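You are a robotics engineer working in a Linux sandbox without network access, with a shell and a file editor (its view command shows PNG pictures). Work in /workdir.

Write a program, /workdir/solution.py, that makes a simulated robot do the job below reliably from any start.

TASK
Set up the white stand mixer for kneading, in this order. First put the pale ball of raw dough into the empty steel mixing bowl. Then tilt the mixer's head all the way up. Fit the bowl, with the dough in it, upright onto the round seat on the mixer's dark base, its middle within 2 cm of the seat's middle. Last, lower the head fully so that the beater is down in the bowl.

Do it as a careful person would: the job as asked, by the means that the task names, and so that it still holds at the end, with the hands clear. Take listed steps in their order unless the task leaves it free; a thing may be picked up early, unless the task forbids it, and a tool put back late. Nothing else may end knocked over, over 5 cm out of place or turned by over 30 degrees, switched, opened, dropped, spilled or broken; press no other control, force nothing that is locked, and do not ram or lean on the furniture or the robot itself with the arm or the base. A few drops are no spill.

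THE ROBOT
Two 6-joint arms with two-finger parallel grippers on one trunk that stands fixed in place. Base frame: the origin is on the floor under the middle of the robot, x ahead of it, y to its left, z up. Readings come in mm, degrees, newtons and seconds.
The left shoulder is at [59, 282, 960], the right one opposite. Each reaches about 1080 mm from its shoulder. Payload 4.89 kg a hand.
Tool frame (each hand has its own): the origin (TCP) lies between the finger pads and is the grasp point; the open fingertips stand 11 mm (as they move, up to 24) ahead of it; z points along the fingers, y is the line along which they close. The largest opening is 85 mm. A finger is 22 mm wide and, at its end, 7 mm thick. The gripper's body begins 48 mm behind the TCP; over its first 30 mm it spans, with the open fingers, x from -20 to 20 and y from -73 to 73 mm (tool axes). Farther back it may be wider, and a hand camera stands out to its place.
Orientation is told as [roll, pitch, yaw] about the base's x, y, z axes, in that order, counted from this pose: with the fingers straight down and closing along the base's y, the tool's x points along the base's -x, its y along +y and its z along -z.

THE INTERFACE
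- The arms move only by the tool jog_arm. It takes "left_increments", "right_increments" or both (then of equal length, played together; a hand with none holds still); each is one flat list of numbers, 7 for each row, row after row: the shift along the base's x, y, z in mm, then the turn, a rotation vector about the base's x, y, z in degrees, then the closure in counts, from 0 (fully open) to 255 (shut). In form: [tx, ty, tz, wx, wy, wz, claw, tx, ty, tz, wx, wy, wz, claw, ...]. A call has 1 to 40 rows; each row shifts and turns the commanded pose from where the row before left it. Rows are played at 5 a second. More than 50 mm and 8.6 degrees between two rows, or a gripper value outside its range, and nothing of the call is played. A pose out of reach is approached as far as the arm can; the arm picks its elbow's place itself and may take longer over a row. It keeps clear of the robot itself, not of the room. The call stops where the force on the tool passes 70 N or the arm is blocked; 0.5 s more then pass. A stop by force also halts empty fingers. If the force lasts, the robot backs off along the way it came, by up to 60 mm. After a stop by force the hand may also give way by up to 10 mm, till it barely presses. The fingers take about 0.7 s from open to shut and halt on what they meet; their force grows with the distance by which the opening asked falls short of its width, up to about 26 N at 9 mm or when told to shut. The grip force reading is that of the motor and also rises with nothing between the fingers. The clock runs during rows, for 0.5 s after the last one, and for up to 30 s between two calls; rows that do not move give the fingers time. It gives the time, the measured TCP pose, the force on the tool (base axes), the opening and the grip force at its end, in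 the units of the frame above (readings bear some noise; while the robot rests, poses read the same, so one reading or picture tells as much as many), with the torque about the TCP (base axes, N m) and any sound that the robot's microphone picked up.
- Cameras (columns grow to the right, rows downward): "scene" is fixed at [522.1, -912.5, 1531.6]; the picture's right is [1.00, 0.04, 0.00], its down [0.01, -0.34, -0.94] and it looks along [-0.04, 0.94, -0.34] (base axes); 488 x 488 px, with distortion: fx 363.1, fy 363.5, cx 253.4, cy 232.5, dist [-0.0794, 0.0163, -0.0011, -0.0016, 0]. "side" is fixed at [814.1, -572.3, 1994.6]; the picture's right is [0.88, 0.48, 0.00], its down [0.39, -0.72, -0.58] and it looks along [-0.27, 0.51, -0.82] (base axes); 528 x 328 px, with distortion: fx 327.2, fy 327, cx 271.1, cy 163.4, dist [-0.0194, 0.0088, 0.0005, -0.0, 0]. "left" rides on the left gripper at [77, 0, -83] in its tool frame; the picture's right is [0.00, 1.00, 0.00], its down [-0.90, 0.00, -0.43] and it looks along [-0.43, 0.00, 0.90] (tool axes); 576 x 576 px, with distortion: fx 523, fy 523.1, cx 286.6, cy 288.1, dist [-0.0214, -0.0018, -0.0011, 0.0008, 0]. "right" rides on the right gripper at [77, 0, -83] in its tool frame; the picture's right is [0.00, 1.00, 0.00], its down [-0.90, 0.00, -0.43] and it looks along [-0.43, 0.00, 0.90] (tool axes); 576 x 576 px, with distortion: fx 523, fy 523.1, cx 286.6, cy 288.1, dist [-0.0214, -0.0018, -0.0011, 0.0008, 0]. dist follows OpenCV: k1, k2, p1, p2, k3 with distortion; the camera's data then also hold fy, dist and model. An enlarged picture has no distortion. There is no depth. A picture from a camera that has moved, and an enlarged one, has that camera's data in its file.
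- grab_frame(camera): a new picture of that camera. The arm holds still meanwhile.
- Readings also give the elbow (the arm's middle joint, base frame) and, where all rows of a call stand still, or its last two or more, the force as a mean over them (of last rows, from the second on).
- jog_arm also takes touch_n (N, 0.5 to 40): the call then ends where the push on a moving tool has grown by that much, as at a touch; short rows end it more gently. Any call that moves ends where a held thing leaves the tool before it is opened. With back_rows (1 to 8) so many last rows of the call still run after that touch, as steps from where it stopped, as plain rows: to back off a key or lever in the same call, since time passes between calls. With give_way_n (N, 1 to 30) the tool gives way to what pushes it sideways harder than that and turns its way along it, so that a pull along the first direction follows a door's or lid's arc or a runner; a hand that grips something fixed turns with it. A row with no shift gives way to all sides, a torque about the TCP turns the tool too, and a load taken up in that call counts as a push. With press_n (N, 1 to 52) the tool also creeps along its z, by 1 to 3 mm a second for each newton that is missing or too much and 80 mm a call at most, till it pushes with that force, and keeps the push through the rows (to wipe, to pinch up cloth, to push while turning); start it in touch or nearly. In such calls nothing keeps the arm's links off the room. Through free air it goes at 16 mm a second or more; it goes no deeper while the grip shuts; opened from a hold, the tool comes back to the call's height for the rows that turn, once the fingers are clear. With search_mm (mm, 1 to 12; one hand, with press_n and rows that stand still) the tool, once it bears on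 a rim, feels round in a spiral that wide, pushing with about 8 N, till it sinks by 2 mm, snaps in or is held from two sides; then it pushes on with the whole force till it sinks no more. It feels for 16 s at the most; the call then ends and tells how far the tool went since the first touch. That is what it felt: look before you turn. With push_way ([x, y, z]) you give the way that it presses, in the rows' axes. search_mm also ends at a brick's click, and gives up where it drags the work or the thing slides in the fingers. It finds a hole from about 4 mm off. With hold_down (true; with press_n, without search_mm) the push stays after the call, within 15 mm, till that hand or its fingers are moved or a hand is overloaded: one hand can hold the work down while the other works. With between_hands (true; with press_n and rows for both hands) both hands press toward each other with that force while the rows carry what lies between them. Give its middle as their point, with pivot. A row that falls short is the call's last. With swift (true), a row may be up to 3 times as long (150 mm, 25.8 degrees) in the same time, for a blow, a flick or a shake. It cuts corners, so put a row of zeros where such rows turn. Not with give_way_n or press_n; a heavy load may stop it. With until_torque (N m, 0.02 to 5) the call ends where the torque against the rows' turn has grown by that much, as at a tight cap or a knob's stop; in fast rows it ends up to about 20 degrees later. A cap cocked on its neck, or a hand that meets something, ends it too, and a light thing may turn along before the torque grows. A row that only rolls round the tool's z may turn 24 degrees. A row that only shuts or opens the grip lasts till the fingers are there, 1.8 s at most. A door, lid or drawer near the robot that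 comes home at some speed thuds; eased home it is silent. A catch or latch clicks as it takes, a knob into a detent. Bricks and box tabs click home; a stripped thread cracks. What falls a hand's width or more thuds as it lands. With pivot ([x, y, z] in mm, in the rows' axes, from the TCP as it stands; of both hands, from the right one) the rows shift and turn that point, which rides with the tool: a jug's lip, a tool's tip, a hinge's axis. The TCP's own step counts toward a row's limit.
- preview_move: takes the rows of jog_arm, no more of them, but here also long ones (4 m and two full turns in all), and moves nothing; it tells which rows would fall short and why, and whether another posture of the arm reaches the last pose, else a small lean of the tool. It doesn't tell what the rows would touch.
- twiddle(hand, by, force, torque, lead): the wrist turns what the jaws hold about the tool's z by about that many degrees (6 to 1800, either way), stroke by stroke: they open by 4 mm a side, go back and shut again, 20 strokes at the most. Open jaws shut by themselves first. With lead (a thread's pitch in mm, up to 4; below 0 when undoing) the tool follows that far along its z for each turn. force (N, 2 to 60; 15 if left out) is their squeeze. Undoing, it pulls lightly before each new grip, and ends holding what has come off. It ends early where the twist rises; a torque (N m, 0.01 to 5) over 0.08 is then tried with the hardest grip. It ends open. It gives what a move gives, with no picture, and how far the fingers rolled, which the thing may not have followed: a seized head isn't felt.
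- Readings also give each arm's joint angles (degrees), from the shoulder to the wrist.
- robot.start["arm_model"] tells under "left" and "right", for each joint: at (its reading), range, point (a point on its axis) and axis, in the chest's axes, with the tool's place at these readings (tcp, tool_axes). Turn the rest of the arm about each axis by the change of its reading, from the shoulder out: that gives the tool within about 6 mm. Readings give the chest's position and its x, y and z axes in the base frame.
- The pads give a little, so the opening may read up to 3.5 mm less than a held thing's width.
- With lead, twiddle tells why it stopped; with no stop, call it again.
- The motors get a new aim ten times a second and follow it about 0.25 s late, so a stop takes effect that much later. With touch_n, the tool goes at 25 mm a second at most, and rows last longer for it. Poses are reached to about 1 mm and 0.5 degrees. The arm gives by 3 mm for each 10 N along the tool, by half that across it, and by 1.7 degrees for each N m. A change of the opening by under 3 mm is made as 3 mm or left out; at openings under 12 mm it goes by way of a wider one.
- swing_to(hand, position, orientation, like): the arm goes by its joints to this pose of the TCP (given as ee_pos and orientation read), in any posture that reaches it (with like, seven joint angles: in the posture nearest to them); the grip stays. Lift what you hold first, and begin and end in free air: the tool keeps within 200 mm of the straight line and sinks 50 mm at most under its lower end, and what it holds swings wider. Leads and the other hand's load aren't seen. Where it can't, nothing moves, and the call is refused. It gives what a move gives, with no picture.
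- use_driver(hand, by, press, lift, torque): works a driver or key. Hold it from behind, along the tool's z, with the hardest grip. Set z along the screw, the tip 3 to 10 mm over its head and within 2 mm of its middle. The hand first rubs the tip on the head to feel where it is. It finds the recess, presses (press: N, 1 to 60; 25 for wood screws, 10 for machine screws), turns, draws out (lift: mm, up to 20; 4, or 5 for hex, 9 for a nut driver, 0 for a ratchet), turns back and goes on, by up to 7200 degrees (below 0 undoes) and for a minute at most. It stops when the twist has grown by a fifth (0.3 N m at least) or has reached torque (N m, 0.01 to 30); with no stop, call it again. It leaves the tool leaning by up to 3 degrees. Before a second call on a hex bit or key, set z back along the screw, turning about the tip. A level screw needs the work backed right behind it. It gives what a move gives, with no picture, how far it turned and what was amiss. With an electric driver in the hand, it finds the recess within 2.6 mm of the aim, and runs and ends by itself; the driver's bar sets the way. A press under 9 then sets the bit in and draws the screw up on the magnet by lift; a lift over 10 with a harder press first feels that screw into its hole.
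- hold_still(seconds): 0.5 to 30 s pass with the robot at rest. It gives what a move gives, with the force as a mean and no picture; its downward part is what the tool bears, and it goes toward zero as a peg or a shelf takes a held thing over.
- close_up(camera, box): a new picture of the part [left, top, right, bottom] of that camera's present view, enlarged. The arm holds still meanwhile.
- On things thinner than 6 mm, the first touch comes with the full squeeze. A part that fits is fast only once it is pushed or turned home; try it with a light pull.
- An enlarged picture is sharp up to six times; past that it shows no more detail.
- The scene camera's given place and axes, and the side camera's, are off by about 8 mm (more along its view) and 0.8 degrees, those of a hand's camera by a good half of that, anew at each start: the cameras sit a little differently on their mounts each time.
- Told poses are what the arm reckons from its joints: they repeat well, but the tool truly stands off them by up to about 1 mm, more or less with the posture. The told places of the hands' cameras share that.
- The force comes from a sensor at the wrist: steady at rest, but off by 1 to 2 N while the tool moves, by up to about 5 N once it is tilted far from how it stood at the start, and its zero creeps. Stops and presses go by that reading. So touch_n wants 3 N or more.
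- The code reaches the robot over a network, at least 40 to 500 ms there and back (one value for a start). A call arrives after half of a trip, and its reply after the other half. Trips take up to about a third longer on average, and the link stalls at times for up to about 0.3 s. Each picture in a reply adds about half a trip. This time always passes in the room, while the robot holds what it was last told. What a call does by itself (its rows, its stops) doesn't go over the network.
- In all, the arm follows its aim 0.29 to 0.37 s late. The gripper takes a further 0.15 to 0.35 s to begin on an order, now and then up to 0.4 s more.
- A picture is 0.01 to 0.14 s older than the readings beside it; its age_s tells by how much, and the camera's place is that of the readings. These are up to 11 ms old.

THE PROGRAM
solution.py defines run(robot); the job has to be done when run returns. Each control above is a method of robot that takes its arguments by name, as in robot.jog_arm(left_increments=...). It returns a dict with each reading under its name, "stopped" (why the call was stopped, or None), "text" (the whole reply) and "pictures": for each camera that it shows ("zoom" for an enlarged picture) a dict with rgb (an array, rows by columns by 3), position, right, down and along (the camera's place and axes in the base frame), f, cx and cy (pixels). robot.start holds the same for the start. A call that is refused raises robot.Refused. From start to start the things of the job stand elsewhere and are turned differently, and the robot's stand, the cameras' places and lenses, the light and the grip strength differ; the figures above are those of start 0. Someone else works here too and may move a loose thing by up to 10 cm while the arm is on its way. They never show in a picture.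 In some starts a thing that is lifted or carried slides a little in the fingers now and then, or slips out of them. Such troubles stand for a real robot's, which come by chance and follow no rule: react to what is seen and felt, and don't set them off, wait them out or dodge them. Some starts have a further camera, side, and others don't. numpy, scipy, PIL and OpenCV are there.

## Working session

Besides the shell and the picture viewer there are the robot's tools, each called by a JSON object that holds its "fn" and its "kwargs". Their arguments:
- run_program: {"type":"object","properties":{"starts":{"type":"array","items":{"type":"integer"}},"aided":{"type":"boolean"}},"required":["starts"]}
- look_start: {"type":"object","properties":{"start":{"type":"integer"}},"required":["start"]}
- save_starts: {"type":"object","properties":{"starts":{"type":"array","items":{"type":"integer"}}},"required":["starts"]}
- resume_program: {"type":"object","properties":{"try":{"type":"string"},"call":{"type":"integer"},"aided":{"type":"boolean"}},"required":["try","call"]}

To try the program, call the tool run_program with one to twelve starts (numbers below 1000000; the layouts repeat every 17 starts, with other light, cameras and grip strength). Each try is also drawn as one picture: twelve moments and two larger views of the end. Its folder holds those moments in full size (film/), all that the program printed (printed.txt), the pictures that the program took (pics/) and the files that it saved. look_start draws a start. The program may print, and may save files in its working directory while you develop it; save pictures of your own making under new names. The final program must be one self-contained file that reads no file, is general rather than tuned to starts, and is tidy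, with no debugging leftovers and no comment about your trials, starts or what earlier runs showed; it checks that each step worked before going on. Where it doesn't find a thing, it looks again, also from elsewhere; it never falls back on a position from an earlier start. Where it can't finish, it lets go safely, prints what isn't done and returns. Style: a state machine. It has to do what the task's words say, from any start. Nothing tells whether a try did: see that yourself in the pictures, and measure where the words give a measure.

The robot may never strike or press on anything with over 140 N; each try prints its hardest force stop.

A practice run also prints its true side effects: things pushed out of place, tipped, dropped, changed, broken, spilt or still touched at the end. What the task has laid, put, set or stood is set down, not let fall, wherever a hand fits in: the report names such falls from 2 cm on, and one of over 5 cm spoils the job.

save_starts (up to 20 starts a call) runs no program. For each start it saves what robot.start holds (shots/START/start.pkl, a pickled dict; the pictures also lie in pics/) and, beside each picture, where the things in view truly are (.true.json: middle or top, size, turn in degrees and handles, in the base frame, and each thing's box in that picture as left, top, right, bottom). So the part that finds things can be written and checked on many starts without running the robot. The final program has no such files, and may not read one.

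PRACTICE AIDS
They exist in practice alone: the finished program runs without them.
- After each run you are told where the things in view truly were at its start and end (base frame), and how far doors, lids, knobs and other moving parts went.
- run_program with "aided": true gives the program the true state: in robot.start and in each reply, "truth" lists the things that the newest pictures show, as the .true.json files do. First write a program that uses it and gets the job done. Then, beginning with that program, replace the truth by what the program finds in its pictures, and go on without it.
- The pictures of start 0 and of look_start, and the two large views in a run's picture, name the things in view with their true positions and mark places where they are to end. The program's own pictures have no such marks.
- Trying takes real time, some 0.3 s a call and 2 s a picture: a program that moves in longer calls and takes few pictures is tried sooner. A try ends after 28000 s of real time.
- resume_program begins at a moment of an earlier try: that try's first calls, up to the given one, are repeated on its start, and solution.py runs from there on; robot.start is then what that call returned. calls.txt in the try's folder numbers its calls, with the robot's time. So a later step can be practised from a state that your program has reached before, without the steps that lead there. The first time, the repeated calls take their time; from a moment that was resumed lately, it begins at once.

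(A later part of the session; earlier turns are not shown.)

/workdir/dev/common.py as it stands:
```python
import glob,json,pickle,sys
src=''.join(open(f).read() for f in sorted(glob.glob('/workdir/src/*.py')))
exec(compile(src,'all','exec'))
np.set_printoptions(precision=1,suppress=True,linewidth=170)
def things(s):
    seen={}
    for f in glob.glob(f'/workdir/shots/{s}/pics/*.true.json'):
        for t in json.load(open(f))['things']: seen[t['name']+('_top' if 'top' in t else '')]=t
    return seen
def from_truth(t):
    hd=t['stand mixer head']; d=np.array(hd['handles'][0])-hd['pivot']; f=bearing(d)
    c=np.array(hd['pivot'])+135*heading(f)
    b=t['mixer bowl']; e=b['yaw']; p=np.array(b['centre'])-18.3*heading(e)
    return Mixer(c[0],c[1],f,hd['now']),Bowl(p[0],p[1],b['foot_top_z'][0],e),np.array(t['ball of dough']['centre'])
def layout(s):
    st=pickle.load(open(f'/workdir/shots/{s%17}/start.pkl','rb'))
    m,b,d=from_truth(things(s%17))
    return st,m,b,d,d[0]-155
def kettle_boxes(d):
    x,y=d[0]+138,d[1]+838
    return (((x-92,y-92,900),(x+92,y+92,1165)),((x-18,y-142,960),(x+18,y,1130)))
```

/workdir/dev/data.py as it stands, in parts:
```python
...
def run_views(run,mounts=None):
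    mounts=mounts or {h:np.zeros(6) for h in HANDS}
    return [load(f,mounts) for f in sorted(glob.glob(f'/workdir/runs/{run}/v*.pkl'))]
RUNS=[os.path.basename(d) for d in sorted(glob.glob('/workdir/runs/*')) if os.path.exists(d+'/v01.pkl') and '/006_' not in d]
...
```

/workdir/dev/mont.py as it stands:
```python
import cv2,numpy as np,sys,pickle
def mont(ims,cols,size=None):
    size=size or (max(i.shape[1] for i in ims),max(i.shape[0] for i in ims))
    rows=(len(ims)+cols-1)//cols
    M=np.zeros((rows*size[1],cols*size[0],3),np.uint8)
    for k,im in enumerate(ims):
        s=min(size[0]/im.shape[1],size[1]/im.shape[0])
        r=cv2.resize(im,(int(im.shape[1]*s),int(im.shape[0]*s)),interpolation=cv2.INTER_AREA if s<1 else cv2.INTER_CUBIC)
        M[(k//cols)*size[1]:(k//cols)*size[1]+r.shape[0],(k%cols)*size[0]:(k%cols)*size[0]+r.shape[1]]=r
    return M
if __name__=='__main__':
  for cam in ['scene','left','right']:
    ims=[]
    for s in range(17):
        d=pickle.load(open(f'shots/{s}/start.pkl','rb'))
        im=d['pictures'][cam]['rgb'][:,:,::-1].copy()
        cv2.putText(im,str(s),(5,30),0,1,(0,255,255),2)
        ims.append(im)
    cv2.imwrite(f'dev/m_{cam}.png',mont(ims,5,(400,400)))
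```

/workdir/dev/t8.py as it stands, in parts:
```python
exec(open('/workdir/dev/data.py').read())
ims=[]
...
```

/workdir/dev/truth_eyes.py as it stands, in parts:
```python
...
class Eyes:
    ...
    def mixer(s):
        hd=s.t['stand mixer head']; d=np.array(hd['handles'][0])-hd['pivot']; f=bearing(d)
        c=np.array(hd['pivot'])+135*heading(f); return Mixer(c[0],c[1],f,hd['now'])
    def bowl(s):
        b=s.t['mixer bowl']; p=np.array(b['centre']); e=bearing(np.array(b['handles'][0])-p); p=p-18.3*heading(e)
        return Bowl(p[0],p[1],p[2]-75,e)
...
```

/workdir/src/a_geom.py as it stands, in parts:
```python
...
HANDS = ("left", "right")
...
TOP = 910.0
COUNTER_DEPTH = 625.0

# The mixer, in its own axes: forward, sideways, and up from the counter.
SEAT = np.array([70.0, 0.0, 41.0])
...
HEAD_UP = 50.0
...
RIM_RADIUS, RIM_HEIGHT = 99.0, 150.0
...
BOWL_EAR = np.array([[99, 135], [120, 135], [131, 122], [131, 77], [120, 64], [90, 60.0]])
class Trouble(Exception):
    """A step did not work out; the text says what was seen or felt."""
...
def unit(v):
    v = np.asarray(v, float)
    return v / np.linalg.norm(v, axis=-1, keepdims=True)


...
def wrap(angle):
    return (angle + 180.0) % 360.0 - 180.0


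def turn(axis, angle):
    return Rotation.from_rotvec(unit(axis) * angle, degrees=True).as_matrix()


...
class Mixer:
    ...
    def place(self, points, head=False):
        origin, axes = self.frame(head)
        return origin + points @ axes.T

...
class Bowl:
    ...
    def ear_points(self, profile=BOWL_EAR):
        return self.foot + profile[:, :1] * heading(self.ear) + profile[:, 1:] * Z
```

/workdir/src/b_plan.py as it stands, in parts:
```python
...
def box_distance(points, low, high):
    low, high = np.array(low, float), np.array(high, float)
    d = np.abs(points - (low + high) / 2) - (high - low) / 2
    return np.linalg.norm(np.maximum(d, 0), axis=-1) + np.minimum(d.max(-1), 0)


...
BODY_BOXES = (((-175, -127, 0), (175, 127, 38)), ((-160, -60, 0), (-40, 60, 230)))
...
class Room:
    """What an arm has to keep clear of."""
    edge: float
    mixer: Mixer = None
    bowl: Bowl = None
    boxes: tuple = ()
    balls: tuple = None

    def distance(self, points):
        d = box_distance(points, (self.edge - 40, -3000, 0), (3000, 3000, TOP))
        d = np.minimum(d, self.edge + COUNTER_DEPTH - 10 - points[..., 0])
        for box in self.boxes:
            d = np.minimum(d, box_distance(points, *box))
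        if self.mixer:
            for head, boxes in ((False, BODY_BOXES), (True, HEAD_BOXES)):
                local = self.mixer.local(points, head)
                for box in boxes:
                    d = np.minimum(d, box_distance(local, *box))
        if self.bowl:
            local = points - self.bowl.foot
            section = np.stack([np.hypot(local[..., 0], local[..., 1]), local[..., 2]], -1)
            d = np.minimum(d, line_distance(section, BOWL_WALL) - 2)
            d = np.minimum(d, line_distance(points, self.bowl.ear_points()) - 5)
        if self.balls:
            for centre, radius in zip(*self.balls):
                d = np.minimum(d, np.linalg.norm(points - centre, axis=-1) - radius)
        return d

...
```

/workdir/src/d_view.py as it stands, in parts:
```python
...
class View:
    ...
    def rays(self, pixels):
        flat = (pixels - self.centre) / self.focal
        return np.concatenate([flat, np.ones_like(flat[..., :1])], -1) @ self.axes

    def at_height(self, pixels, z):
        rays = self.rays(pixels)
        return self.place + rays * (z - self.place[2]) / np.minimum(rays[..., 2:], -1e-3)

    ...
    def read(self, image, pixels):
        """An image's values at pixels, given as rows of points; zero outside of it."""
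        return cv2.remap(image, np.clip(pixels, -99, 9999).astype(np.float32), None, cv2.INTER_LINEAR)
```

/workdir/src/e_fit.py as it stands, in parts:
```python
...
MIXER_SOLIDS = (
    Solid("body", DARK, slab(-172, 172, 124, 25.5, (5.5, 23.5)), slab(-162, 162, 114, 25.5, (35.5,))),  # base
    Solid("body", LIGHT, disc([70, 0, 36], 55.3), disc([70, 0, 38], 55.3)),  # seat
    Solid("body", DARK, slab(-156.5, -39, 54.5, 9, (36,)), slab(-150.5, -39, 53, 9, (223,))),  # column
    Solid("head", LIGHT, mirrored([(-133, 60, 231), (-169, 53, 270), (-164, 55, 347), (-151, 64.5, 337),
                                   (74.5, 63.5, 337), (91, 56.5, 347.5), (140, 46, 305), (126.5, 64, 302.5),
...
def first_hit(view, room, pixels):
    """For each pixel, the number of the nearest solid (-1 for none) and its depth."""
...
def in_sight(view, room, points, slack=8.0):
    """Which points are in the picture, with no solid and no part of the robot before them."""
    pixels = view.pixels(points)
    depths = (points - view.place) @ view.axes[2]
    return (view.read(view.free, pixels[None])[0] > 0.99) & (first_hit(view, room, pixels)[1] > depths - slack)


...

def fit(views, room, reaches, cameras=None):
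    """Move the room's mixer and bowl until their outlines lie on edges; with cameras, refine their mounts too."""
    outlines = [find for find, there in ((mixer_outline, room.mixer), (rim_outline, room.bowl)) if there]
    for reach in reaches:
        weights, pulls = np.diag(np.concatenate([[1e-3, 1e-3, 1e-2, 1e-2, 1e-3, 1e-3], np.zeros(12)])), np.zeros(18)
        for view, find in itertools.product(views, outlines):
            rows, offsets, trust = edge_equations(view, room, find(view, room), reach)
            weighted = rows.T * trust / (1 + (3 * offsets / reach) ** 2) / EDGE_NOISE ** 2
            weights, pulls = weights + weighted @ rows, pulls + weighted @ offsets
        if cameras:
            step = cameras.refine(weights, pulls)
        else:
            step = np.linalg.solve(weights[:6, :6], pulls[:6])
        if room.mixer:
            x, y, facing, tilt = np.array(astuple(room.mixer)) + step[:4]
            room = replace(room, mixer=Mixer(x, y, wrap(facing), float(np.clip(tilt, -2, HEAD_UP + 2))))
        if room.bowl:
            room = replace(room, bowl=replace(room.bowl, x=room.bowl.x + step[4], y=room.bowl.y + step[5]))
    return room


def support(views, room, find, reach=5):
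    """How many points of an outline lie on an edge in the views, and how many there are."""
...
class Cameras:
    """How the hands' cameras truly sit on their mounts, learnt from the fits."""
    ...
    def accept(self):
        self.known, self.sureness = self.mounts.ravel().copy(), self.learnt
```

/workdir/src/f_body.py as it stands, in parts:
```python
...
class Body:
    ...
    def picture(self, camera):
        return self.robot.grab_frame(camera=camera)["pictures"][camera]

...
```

View /workdir/dev/v.png

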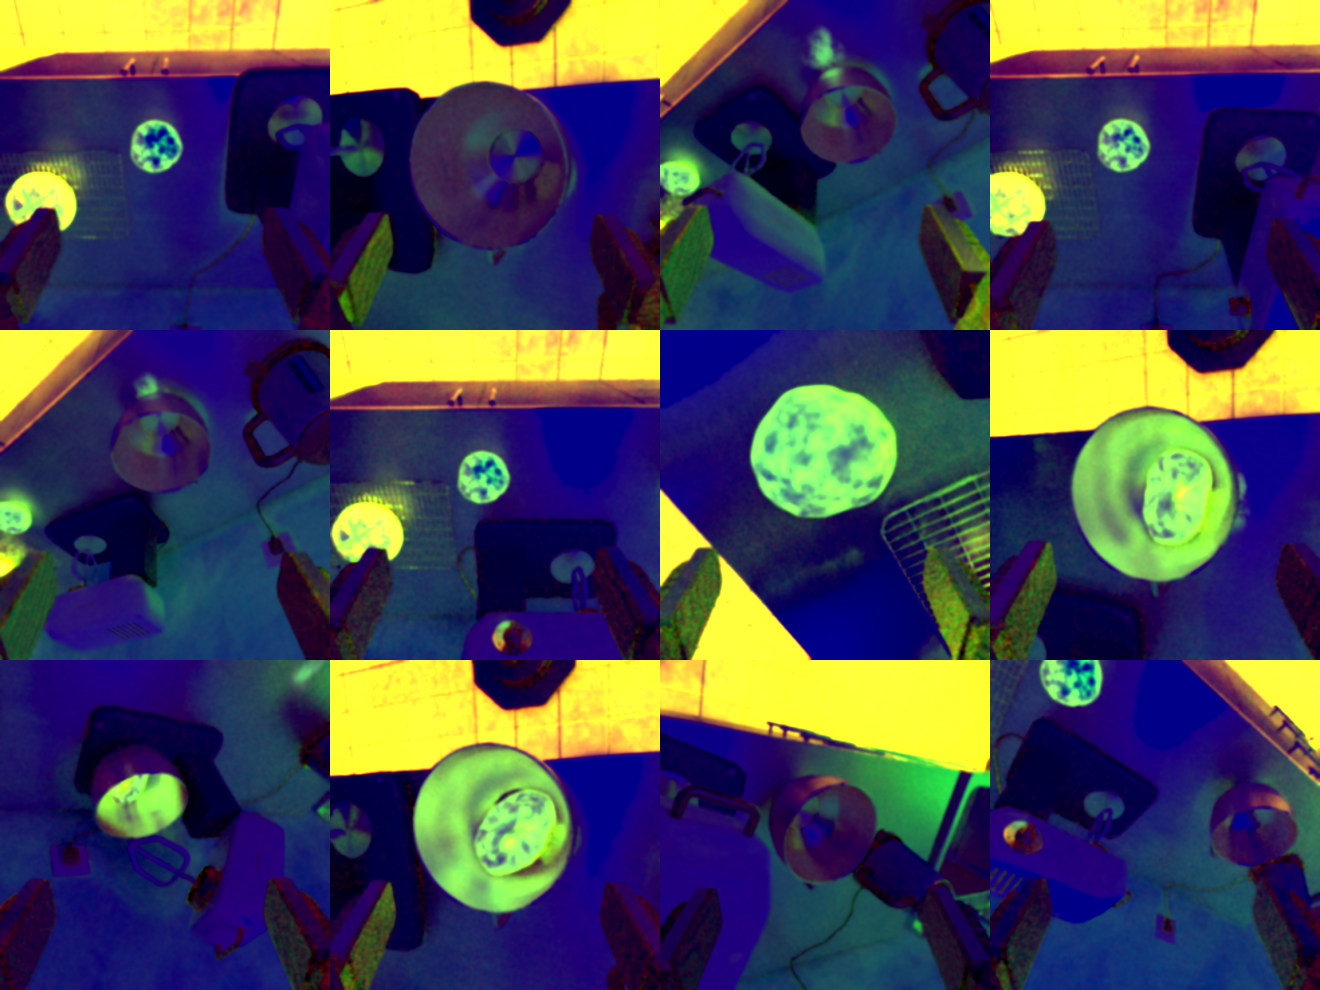

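```bash
cd /workdir; cat > src/e_find.py <<'E'


# ---------------------------------------------------------------- finding things

MAP_X, MAP_Y, MAP_STEP = (400, 1250), (-800, 800), 2.5
KETTLE_RINGS = ((89.0, TOP + 12), (60.0, TOP + 215))
KETTLE_RADIUS, KETTLE_TOP = 140.0, TOP + 245
LOAF_RADIUS, LOAF_TOP = 85.0, TOP + 105


def top_map(z, step=MAP_STEP):
    x, y = np.meshgrid(np.arange(*MAP_X, step), np.arange(*MAP_Y, step), indexing="ij")
    return np.stack([x, y, np.full(x.shape, z)], -1)


def map_slopes(view, grid, blur=0.0):
    """The picture's slopes of brightness along x and y on a level map, and where that map is in the picture."""
    pixels = view.pixels(grid)
    flat = ndimage.gaussian_filter(view.read(view.light, pixels), blur)
    seen = ndimage.minimum_filter(view.read(view.free, pixels), 3 + 4 * int(blur)) > 0.99
    return *(slope * seen for slope in np.gradient(flat)), seen


def matched(image, pattern):
    return cv2.filter2D(image.astype(np.float32), -1, pattern.astype(np.float32), borderType=cv2.BORDER_CONSTANT)


def peaks(scores, size, count):
    found = np.argwhere(scores == ndimage.maximum_filter(scores, size))
    return [tuple(index) for index in found[np.argsort(-scores[tuple(found.T)])[:count]]]


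def find_edge(views):
    """The x of the counter's front edge: the strongest long step up in brightness."""
    grid = top_map(TOP)[:160]
    slopes = np.ma.hstack([np.ma.array(slope, mask=~seen)
                           for slope, _, seen in (map_slopes(view, grid, 1.0) for view in views)])
    steps = np.ma.median(slopes, axis=1).filled(0) * (slopes.count(axis=1) > 80)
    if steps.max() < 0.02:
        raise Trouble("the counter's edge is not seen")
    return grid[steps.argmax(), 0, 0]


def base_guesses(views, edge, count=5):
    """Places and turns at which the outline of the mixer's dark base suits the views best."""
    grid = top_map(TOP + 22, 5.0)
    along_x = along_y = 0
    for view in views:
        slope_x, slope_y, _ = map_slopes(view, grid, 1.2)
        size = np.hypot(slope_x, slope_y) + 0.04
        along_x, along_y = along_x + slope_x / size, along_y + slope_y / size
    around = np.stack(np.meshgrid(*[np.arange(-235, 236, 5.0)] * 2, [0], indexing="ij"), -1)[:, :, 0]
    turns, scores = range(0, 180, 6), []
    for facing in turns:
        outside = box_distance(around @ turn(Z, facing), (-147, -99, -999), (147, 99, 999)) - 25
        outward_x, outward_y = np.gradient(np.tanh(outside / 10))
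        scores.append(matched(along_x, outward_x) + matched(along_y, outward_y))
    scores = np.array(scores) * (np.abs(grid[..., 0] - edge - COUNTER_DEPTH / 2) < COUNTER_DEPTH / 2 - 90)
    return [(*grid[i, j, :2], turns[k]) for k, i, j in peaks(scores, (5, 13, 13), count)]


def merit(views, room, find, reach=5):
    found, total = support(views, room, find, reach)
    return found - 0.35 * total


def best_tilt(views, room):
    rooms = [replace(room, mixer=replace(room.mixer, tilt=tilt)) for tilt in np.arange(0, HEAD_UP + 1, 2.5)]
    return max(rooms, key=lambda option: merit(views, option, mixer_outline, 9))


def find_mixer(views, room):
    """The mixer, sought over the whole counter and where it was last seen; None if nothing suits."""
    guesses = [Mixer(x, y, facing + back, tilt) for x, y, facing in base_guesses(views, room.edge)
               for back in (0, 180) for tilt in (0, HEAD_UP)]
    rooms = [fit(views, Room(room.edge, guess), (18, 12, 8)) for guess in guesses + [room.mixer] if guess]
    rooms.sort(key=lambda option: -merit(views, option, mixer_outline, 8))
    rooms = [fit(views, best_tilt(views, option), (10, 7, 6)) for option in rooms[:2]]
    best = max(rooms, key=lambda option: merit(views, option, mixer_outline, 8))
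    found, total = support(views, best, mixer_outline, 8)
    return best.mixer if found > max(60, 0.42 * total) else None


def ring_scores(views, radius, z):
    """For each place of the level map, how well a ring round it lies on edges in the views."""
    grid = top_map(z)
    straight = diagonal = seen_by = 0
    for view in views:
        slope_x, slope_y, seen = map_slopes(view, grid)
        size = slope_x ** 2 + slope_y ** 2 + 0.025 ** 2
        straight, diagonal = straight + (slope_x ** 2 - slope_y ** 2) / size, diagonal + 2 * slope_x * slope_y / size
        seen_by = seen_by + seen
    half = int(radius / MAP_STEP) + 5
    x, y = np.mgrid[-half:half + 1, -half:half + 1] * MAP_STEP
    ring = np.exp(-((np.hypot(x, y) - radius) / 4.5) ** 2)
    twice = 2 * np.arctan2(y, x)
    votes = matched(straight, ring * np.cos(twice)) + matched(diagonal, ring * np.sin(twice))
    return votes / (matched(seen_by, ring) + 0.7 * ring.sum())


def over_base(mixer, points):
    local = mixer.local(points)
    return (np.abs(local[..., 0]) < 172) & (np.abs(local[..., 1]) < 124)


def find_bowl(views, room):
    """The upright bowl, on the counter or on the mixer's base, by its rim; None if nothing suits."""
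    grid, guesses = top_map(TOP), []
    on_base = over_base(room.mixer, grid)
    for z, there, count in ((TOP, ~on_base & (grid[..., 0] > room.edge), 4), (TOP + SEAT[2], on_base, 2)):
        scores = ring_scores(views, RIM_RADIUS, z + RIM_HEIGHT) * there
        guesses += [Bowl(*grid[index][:2], z, room.bowl.ear if room.bowl else 0.0) for index in peaks(scores, 9, count)]
    rooms = [fit(views, replace(room, bowl=guess), (9, 6, 5), finds=[rim_outline]) for guess in guesses]
    best = max(rooms, key=lambda option: merit(views, option, rim_outline, 6))
    found, total = support(views, best, rim_outline, 6)
    return best.bowl if found > max(30, 0.45 * total) else None


def ear_scores(views, room, angles):
    """For each bearing, how much speaks for a thin bar where the bowl's ear would be; 0 where that is hidden."""
    line = BOWL_EAR[:-1] + np.diff(BOWL_EAR, axis=0) * np.array([0.3, 0.55, 0.8])[:, None, None]
    scores = np.zeros(len(angles))
    points, ahead = (np.vstack([replace(room.bowl, ear=angle).ear_points(profile.reshape(-1, 2)) for angle in angles])
                     for profile in (line, line + unit(np.diff(BOWL_EAR, axis=0))))
    for view in views:
        across = np.cross(ahead - points, unit(points - view.place))
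        broadside = np.linalg.norm(across, axis=1)
        sides = []
        for side in (-1, 1):
            cut = points[:, None] + side * np.arange(2.0, 9.5)[:, None] * unit(across)[:, None]
            profile = view.read(view.light, view.pixels(cut))
            sides.append(np.abs(profile[:, 2:] - profile[:, :-2]).max(1))
        contrast = np.minimum(*sides)
        seen = in_sight(view, room, points, 0) & (np.hypot(*(points - room.bowl.foot)[:, :2].T) > RIM_RADIUS + 6)
        scores += (seen * broadside * (contrast / (contrast + 0.06) - 0.35)).reshape(len(angles), -1).sum(1)
    return scores


def find_posts(views, room):
    """Other things that stand on the counter, as upright cylinders (x, y, radius, top)."""
    grid = top_map(TOP)
    apart = (room.distance(grid + 300 * Z) > 0) & (box_distance(room.mixer.local(grid), *BODY_BOXES[0]) > 70)
    apart &= (np.linalg.norm(grid - room.bowl.foot, axis=-1) > 150) & (grid[..., 0] > room.edge + 60)
    base, lid = (ndimage.maximum_filter(ring_scores(views, *ring), 3) for ring in KETTLE_RINGS)
    scores = np.minimum(base, lid) * apart
    posts = [(*grid[index][:2], KETTLE_RADIUS, KETTLE_TOP) for index in peaks(scores, 9, 1) if scores[index] > 0.06]
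    loaves = [patch for view in views for patch in yellow_patches(view, room, 60) if patch.redness > CRUST_REDNESS]
    if loaves:
        posts.append((*max(loaves, key=lambda patch: patch.width).place[:2], LOAF_RADIUS, LOAF_TOP))
    return tuple(posts)


CRUST_REDNESS = 0.095


def tints(view, room):
    """Brightness, yellowness and redness of each pixel against the counter's."""
    red, green, blue = cv2.split(cv2.GaussianBlur(view.colour, (0, 0), 1.5))
    tint = np.dstack([view.light, (red + green) / 2 - blue, red - green])
    grid = top_map(TOP, 12.0)
    points = grid[np.abs(grid[..., 0] - room.edge - COUNTER_DEPTH / 2) < COUNTER_DEPTH / 2 - 20]
    points = points[in_sight(view, room, points)]
    return tint - np.median(view.read(tint, view.pixels(points)[None])[0], axis=0) if len(points) > 20 else 0 * tint


@dataclass(frozen=True)
class Patch:
    place: np.ndarray
    width: float
    length: float
    lengthwise: float
    redness: float
    contrast: float
    whole: bool
    steepness: float


def yellow_patches(view, room, height):
    """Bright yellowish things outside the bowl, their outlines taken so high above what they lie on."""
    tint = tints(view, room)
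    pixels = np.stack(np.meshgrid(*(np.arange(n) for n in view.light.shape[::-1])), -1)
    front = view.at_height(pixels, TOP)[..., 0] > room.edge + 4
    yellow = ndimage.binary_fill_holes(ndimage.binary_closing((tint[..., 1] > 0.065) & front, iterations=2))
    labels, _ = ndimage.label(ndimage.binary_opening(yellow & (view.free > 0), iterations=5))
    for number in np.flatnonzero(np.bincount(labels.ravel())[1:] > 500) + 1:
        area = labels == number
        if np.median(tint[area, 2]) < CRUST_REDNESS:
            area &= tint[..., 0] > np.percentile(tint[area, 0], 80) - 0.45
        outline = max(cv2.findContours(area.astype(np.uint8), cv2.RETR_EXTERNAL, cv2.CHAIN_APPROX_NONE)[0],
                      key=cv2.contourArea)[:, 0].astype(float)
        middle = outline.mean(0)
        (solid,), (depth,) = first_hit(view, room, middle[None])
        if solid == len(MIXER_SOLIDS) or cv2.contourArea(outline.astype(np.float32)) < 400:
            continue
        floor = TOP if solid < 0 else (view.place + depth * view.rays(middle))[2]
        hull = cv2.convexHull(view.at_height(outline, floor + height)[:, :2].astype(np.float32))
        centre, sides, angle = cv2.minAreaRect(hull)
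        outward = unit(outline - middle)
        inner, outer = (view.read(view.light, (outline + shift * outward)[None])[0] for shift in (-4, 4))
        if min(sides) > 55 and max(sides) < 190 and centre[0] < room.edge + COUNTER_DEPTH - 30:
            yield Patch(np.array([*centre, floor + height]), min(sides), max(sides), angle + 90 * (sides[1] > sides[0]),
                        np.median(tint[area, 2]), np.median(inner - outer),
                        view.read(view.free, (outline + 4 * outward)[None]).min() > 0.99, -unit(view.rays(middle))[2])


def find_dough(views, room):
    """The dough outside the bowl: pale, yellowish and, unlike spilt flour, sharply outlined. None if not seen."""
    patches = [patch for view in views for patch in yellow_patches(view, room, 19)
               if patch.redness < CRUST_REDNESS and patch.contrast > 0.2 and patch.length > 85]
    return max(patches, key=lambda patch: patch.whole + patch.steepness + min(patch.contrast, 0.5), default=None)


def bowl_yellowness(views, room):
    """How yellow the inside of the bowl looks; the steel takes on the colour of the dough in it."""
    points = np.vstack([room.bowl.ring(radius, RIM_HEIGHT, np.arange(0, 360, 12)) for radius in (25, 50, 75)])
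    values = []
    for view in views:
        seen = points[in_sight(view, replace(room, bowl=None), points)]
        if len(seen) > 15:
            values += list(view.read(tints(view, room), view.pixels(seen)[None])[0, :, 1])
    return np.median(values) if values else 0.0
E
python - <<'E'
s=open('/workdir/src/e_fit.py').read()
s=s.replace('''def fit(views, room, reaches, cameras=None):
    """Move the room's mixer and bowl until their outlines lie on edges; with cameras, refine their mounts too."""
    outlines = [find for find, there in ((mixer_outline, room.mixer), (rim_outline, room.bowl)) if there]
''','''def fit(views, room, reaches, finds=(mixer_outline,), cameras=None):
    """Move the room's mixer or bowl until their outlines lie on edges; with cameras, refine their mounts too."""
''').replace("itertools.product(views, outlines)","itertools.product(views, finds)")
open('/workdir/src/e_fit.py','w').write(s)
s=open('/workdir/src/b_plan.py').read()
s=s.replace("    boxes: tuple = ()\n","    posts: tuple = ()\n")
s=s.replace("""        for box in self.boxes:
            d = np.minimum(d, box_distance(points, *box))
""","""        d = np.minimum(d, np.hypot(np.maximum(self.edge - points[..., 0], 0),
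                                   np.maximum(SURVEYED - np.abs(points[..., 1]), 0)))
        for x, y, radius, top in self.posts:
            aside, above = np.hypot(points[..., 0] - x, points[..., 1] - y) - radius, points[..., 2] - top
            d = np.minimum(d, np.hypot(np.maximum(aside, 0), np.maximum(above, 0)))
""")
open('/workdir/src/b_plan.py','w').write(s)
s=open('/workdir/src/a_geom.py').read()
s=s.replace("COUNTER_DEPTH = 625.0\n","COUNTER_DEPTH = 625.0\nSURVEYED = 780.0\n")
open('/workdir/src/a_geom.py','w').write(s)
E
mv src/e_fit.py src/e1_fit.py; mv src/e_find.py src/e2_find.py
cat > dev/t9.py <<'E'
exec(open('/workdir/dev/data.py').read())
import time
for r in (sys.argv[1:] or RUNS):
    cams=Cameras(); vs=run_views(r,dict(zip(HANDS,cams.mounts)))[:4]; v=vs[-1]; t=time.time()
    edge=find_edge(vs); room=Room(edge); m=find_mixer(vs,room)
    if m is None: print(r,'NO MIXER'); continue
    room=replace(room,mixer=m); b=find_bowl(vs,room)
    if b is None: print(r,'NO BOWL'); continue
    room=replace(room,bowl=b); s0=[np.divide(*support(vs,room,f,k)) for f,k in ((mixer_outline,8),(rim_outline,6))]
    room=fit(vs,room,(7,5,4,4),(mixer_outline,rim_outline),cams); cams.accept(); m,b=room.mixer,room.bowl
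    A=np.arange(0,360,3); es=ear_scores(vs,room,A); d=find_dough(vs,room); posts=find_posts(vs,room)
    print(r[4:],'e%.0f'%(edge-v.d[0]+155),'m',np.array([m.x-v.m.x,m.y-v.m.y,wrap(m.facing-v.m.facing),m.tilt]),'b',b.foot-v.b.foot,'s%.2f %.2f'%tuple(s0),'ear',wrap(A[es.argmax()]),'%.1f'%es.max(),
      'd',d and (d.place-v.d)[:2],d and '%.0f %.0f r%.2f c%.2f'%(d.width,d.length,d.redness,d.contrast),'y%.2f'%bowl_yellowness(vs,room),[(np.array(p[:2])-v.d[:2]-[138,838 if p[2]>100 else -280]).round().astype(int).tolist() for p in posts],'%.0fs'%(time.time()-t),flush=True)
E
python dev/t9.py
```

```text
start0 e8 m [ 0.9 -1.5 -0.1 -0.1] b [1.2 0.7 0. ] s0.61 0.56 ear 0.0 4.2 d [-2.1  2.5] 110 127 r0.05 c0.41 y-0.01 [[4, 2]] 3s
start1 e0 m [ 0.6  0.9 -0.1 -0.2] b [-0.5  1.9  0. ] s0.78 0.54 ear 0.0 2.7 d [-5.4  2.1] 114 119 r0.06 c0.53 y-0.02 [[-3, 4]] 3s
start10 e-5 m [-0.1 -0.6  0.2 -0.2] b [-2.4 -0.1  0. ] s0.70 0.57 ear 0.0 4.2 d [-3.9  1.5] 111 124 r0.06 c0.49 y-0.01 [[2, 10]] 3s
start8 e2 m [ 0.8 -6.  -0.6 -0.1] b [ 0.9 -2.7  0. ] s0.69 0.59 ear 0.0 3.3 d [-5.2 -1.4] 111 125 r0.07 c0.43 y-0.01 [[7, 0]] 3sTraceback (most recent call last):
  File "/workdir/dev/t9.py", line 5, in <module>
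    edge=find_edge(vs); room=Room(edge); m=find_mixer(vs,room)
  File "all", line 911, in find_edge
Trouble: the counter's edge is not seen
```

```bash
cd /workdir; cat > dev/t10.py <<'E'
exec(open('/workdir/dev/data.py').read())
np.set_printoptions(precision=0,suppress=True,linewidth=200)
for r in RUNS[2:9]:
    vs=run_views(r)[:4]; edge=vs[0].d[0]-155; grid=top_map(TOP)[:160]
    out=[]
    for ch in (0,1):
        S=[]
        for v in vs:
            px=v.pixels(grid); im=v.light if ch==0 else v.colour[...,1]-v.colour[...,0]
            f=v.read(im,px); seen=ndimage.minimum_filter(v.read(v.free,px),7)>.99
            S.append(np.ma.array(np.gradient(ndimage.gaussian_filter(f,(.7,2)),axis=0),mask=~seen))
        S=np.ma.hstack(S); st=np.ma.median(S,axis=1).filled(0)*(S.count(axis=1)>80)
        out.append([(int(grid[i][0,0]-edge),round(float(st[i]),3)) for i in peaks(st,5,3)])
    print(r,out)
E
python dev/t10.py
```

```text
007_start10 [[(-5, 0.111), (-27, 0.02), (-52, 0.018)], [(-52, 0.031), (-2, 0.025), (-95, 0.006)]]
007_start8 [[(0, 0.065), (-52, 0.02), (-30, 0.017)], [(-55, 0.037), (2, 0.008), (-87, 0.007)]]
008_start109 [[(-12, 0.018), (-50, 0.013), (-67, 0.011)], [(-82, 0.013), (-10, 0.012), (-115, 0.007)]]
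008_start128 [[(2, 0.071), (-52, 0.024), (-20, 0.017)], [(-55, 0.035), (5, 0.017), (-5, 0.015)]]
008_start147 [[(2, 0.119), (-50, 0.018), (-20, 0.018)], [(-52, 0.038), (0, 0.024), (-90, 0.009)]]
008_start165 [[(-2, 0.169), (-112, 0.026), (-77, 0.023)], [(-77, 0.046), (0, 0.035), (-117, 0.016)]]
008_start183 [[(0, 0.031), (7, 0.029), (-20, 0.016)], [(-45, 0.021), (0, 0.019), (7, 0.009)]]
```

```bash
cd /workdir; python - <<'E'
s=open('src/e2_find.py').read()
a=s.index("    slopes = np.ma.hstack("); b=s.index("def base_guesses")
s=s[:a]+'''    steps = 0
    for view in views:
        slope, _, seen = map_slopes(view, grid, 1.0)
        step = np.ma.median(np.ma.array(slope, mask=~seen), axis=1).filled(0) * (seen.sum(1) > 40)
        steps = steps + ndimage.gaussian_filter1d(np.maximum(step, 0) ** 1.5, 3.0)
    if steps.max() < 0.004:
        raise Trouble("the counter's edge is not seen")
    return grid[steps.argmax(), 0, 0]


'''+s[b:]
open('src/e2_find.py','w').write(s)
E
python dev/t9.py | tail -12
```

```text
start109 e-8 m [-0.1  1.3  0.3 -0.2] b [1.  2.4 0. ] s0.52 0.60 ear 0.0 2.6 d [-4.6  2.3] 116 120 r0.06 c0.40 y-0.01 [[-6, 2], [-64, 30]] 3s
start128 e0 m [ 0.1 -2.  -0.4 -0.3] b [ 0.6 -0.9  0. ] s0.74 0.63 ear 117.0 0.5 d [-6.6  0.3] 112 120 r0.06 c0.54 y-0.01 [[0, 0]] 3s
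start147 e0 m [ 0.5 -0.3 -0.1  0.1] b [-1.  -0.1  0. ] s0.71 0.64 ear 0.0 3.8 d [-3.3  2.3] 112 124 r0.06 c0.40 y-0.01 [[4, 7], [-48, 17]] 3s
start165 e-2 m [ 1.   0.9  0.1 -0.2] b [-1.2  0.5  0. ] s0.83 0.70 ear 0.0 1.4 d [-5.   2.4] 113 120 r0.06 c0.45 y-0.01 [[2, 0]] 3s
start183 e5 m [ 2.3  1.7 -0.2 -0.2] b [0.4 2.4 0. ] s0.77 0.63 ear 0.0 0.1 d [-2.7  1.6] 116 119 r0.06 c0.54 y-0.01 [[-3, 12]] 3s
start19 e2 m [ 3.  -2.6 -0.1 -0.1] b [1.6 0.1 0. ] s0.67 0.54 ear 0.0 1.5 d [-0.9 -1.2] 111 124 r0.05 c0.50 y-0.01 [[4, 4]] 3s
start201 e2 m [ 0.  -0.2  0.  -0.2] b [-1.5 -0.2  0. ] s0.75 0.61 ear 0.0 1.7 d [-2.2  2.7] 110 126 r0.04 c0.39 y-0.01 [[2, 4]] 3s
start220 e-2 m [ 0.1  1.8  0.1 -0.2] b [-3.3  0.6  0. ] s0.76 0.65 ear 3.0 0.3 d [-3.   3.1] 112 119 r0.06 c0.44 y-0.01 [[0, 0]] 3s
start37 e-5 m [ 1.5 -3.9 -0.2 -0.2] b [ 0.6 -2.1  0. ] s0.74 0.66 ear -93.0 0.4 d [-4. -1.] 111 124 r0.06 c0.48 y-0.02 [[4, -3]] 4s
start55 e10 m [ 1.7  0.1 -0.  -0. ] b [ 2.3 -0.3  0. ] s0.69 0.75 ear -75.0 1.0 d [-0.4  1.9] 110 125 r0.05 c0.41 y-0.01 [[4, 4], [-45, 17]] 4s
start73 e0 m [ 0.5 -0.1 -0.1 -0.1] b [ 0.2 -1.   0. ] s0.74 0.53 ear 0.0 2.4 d [-7.1  1.9] 112 120 r0.06 c0.53 y-0.01 [[0, 10]] 4s
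start91 e2 m [ 1.  -0.8 -0.1 -0.1] b [0.2 1.8 0. ] s0.79 0.77 ear 0.0 4.2 d [-3.1  2. ] 112 124 r0.06 c0.43 y-0.01 [[7, 2]] 4s
```

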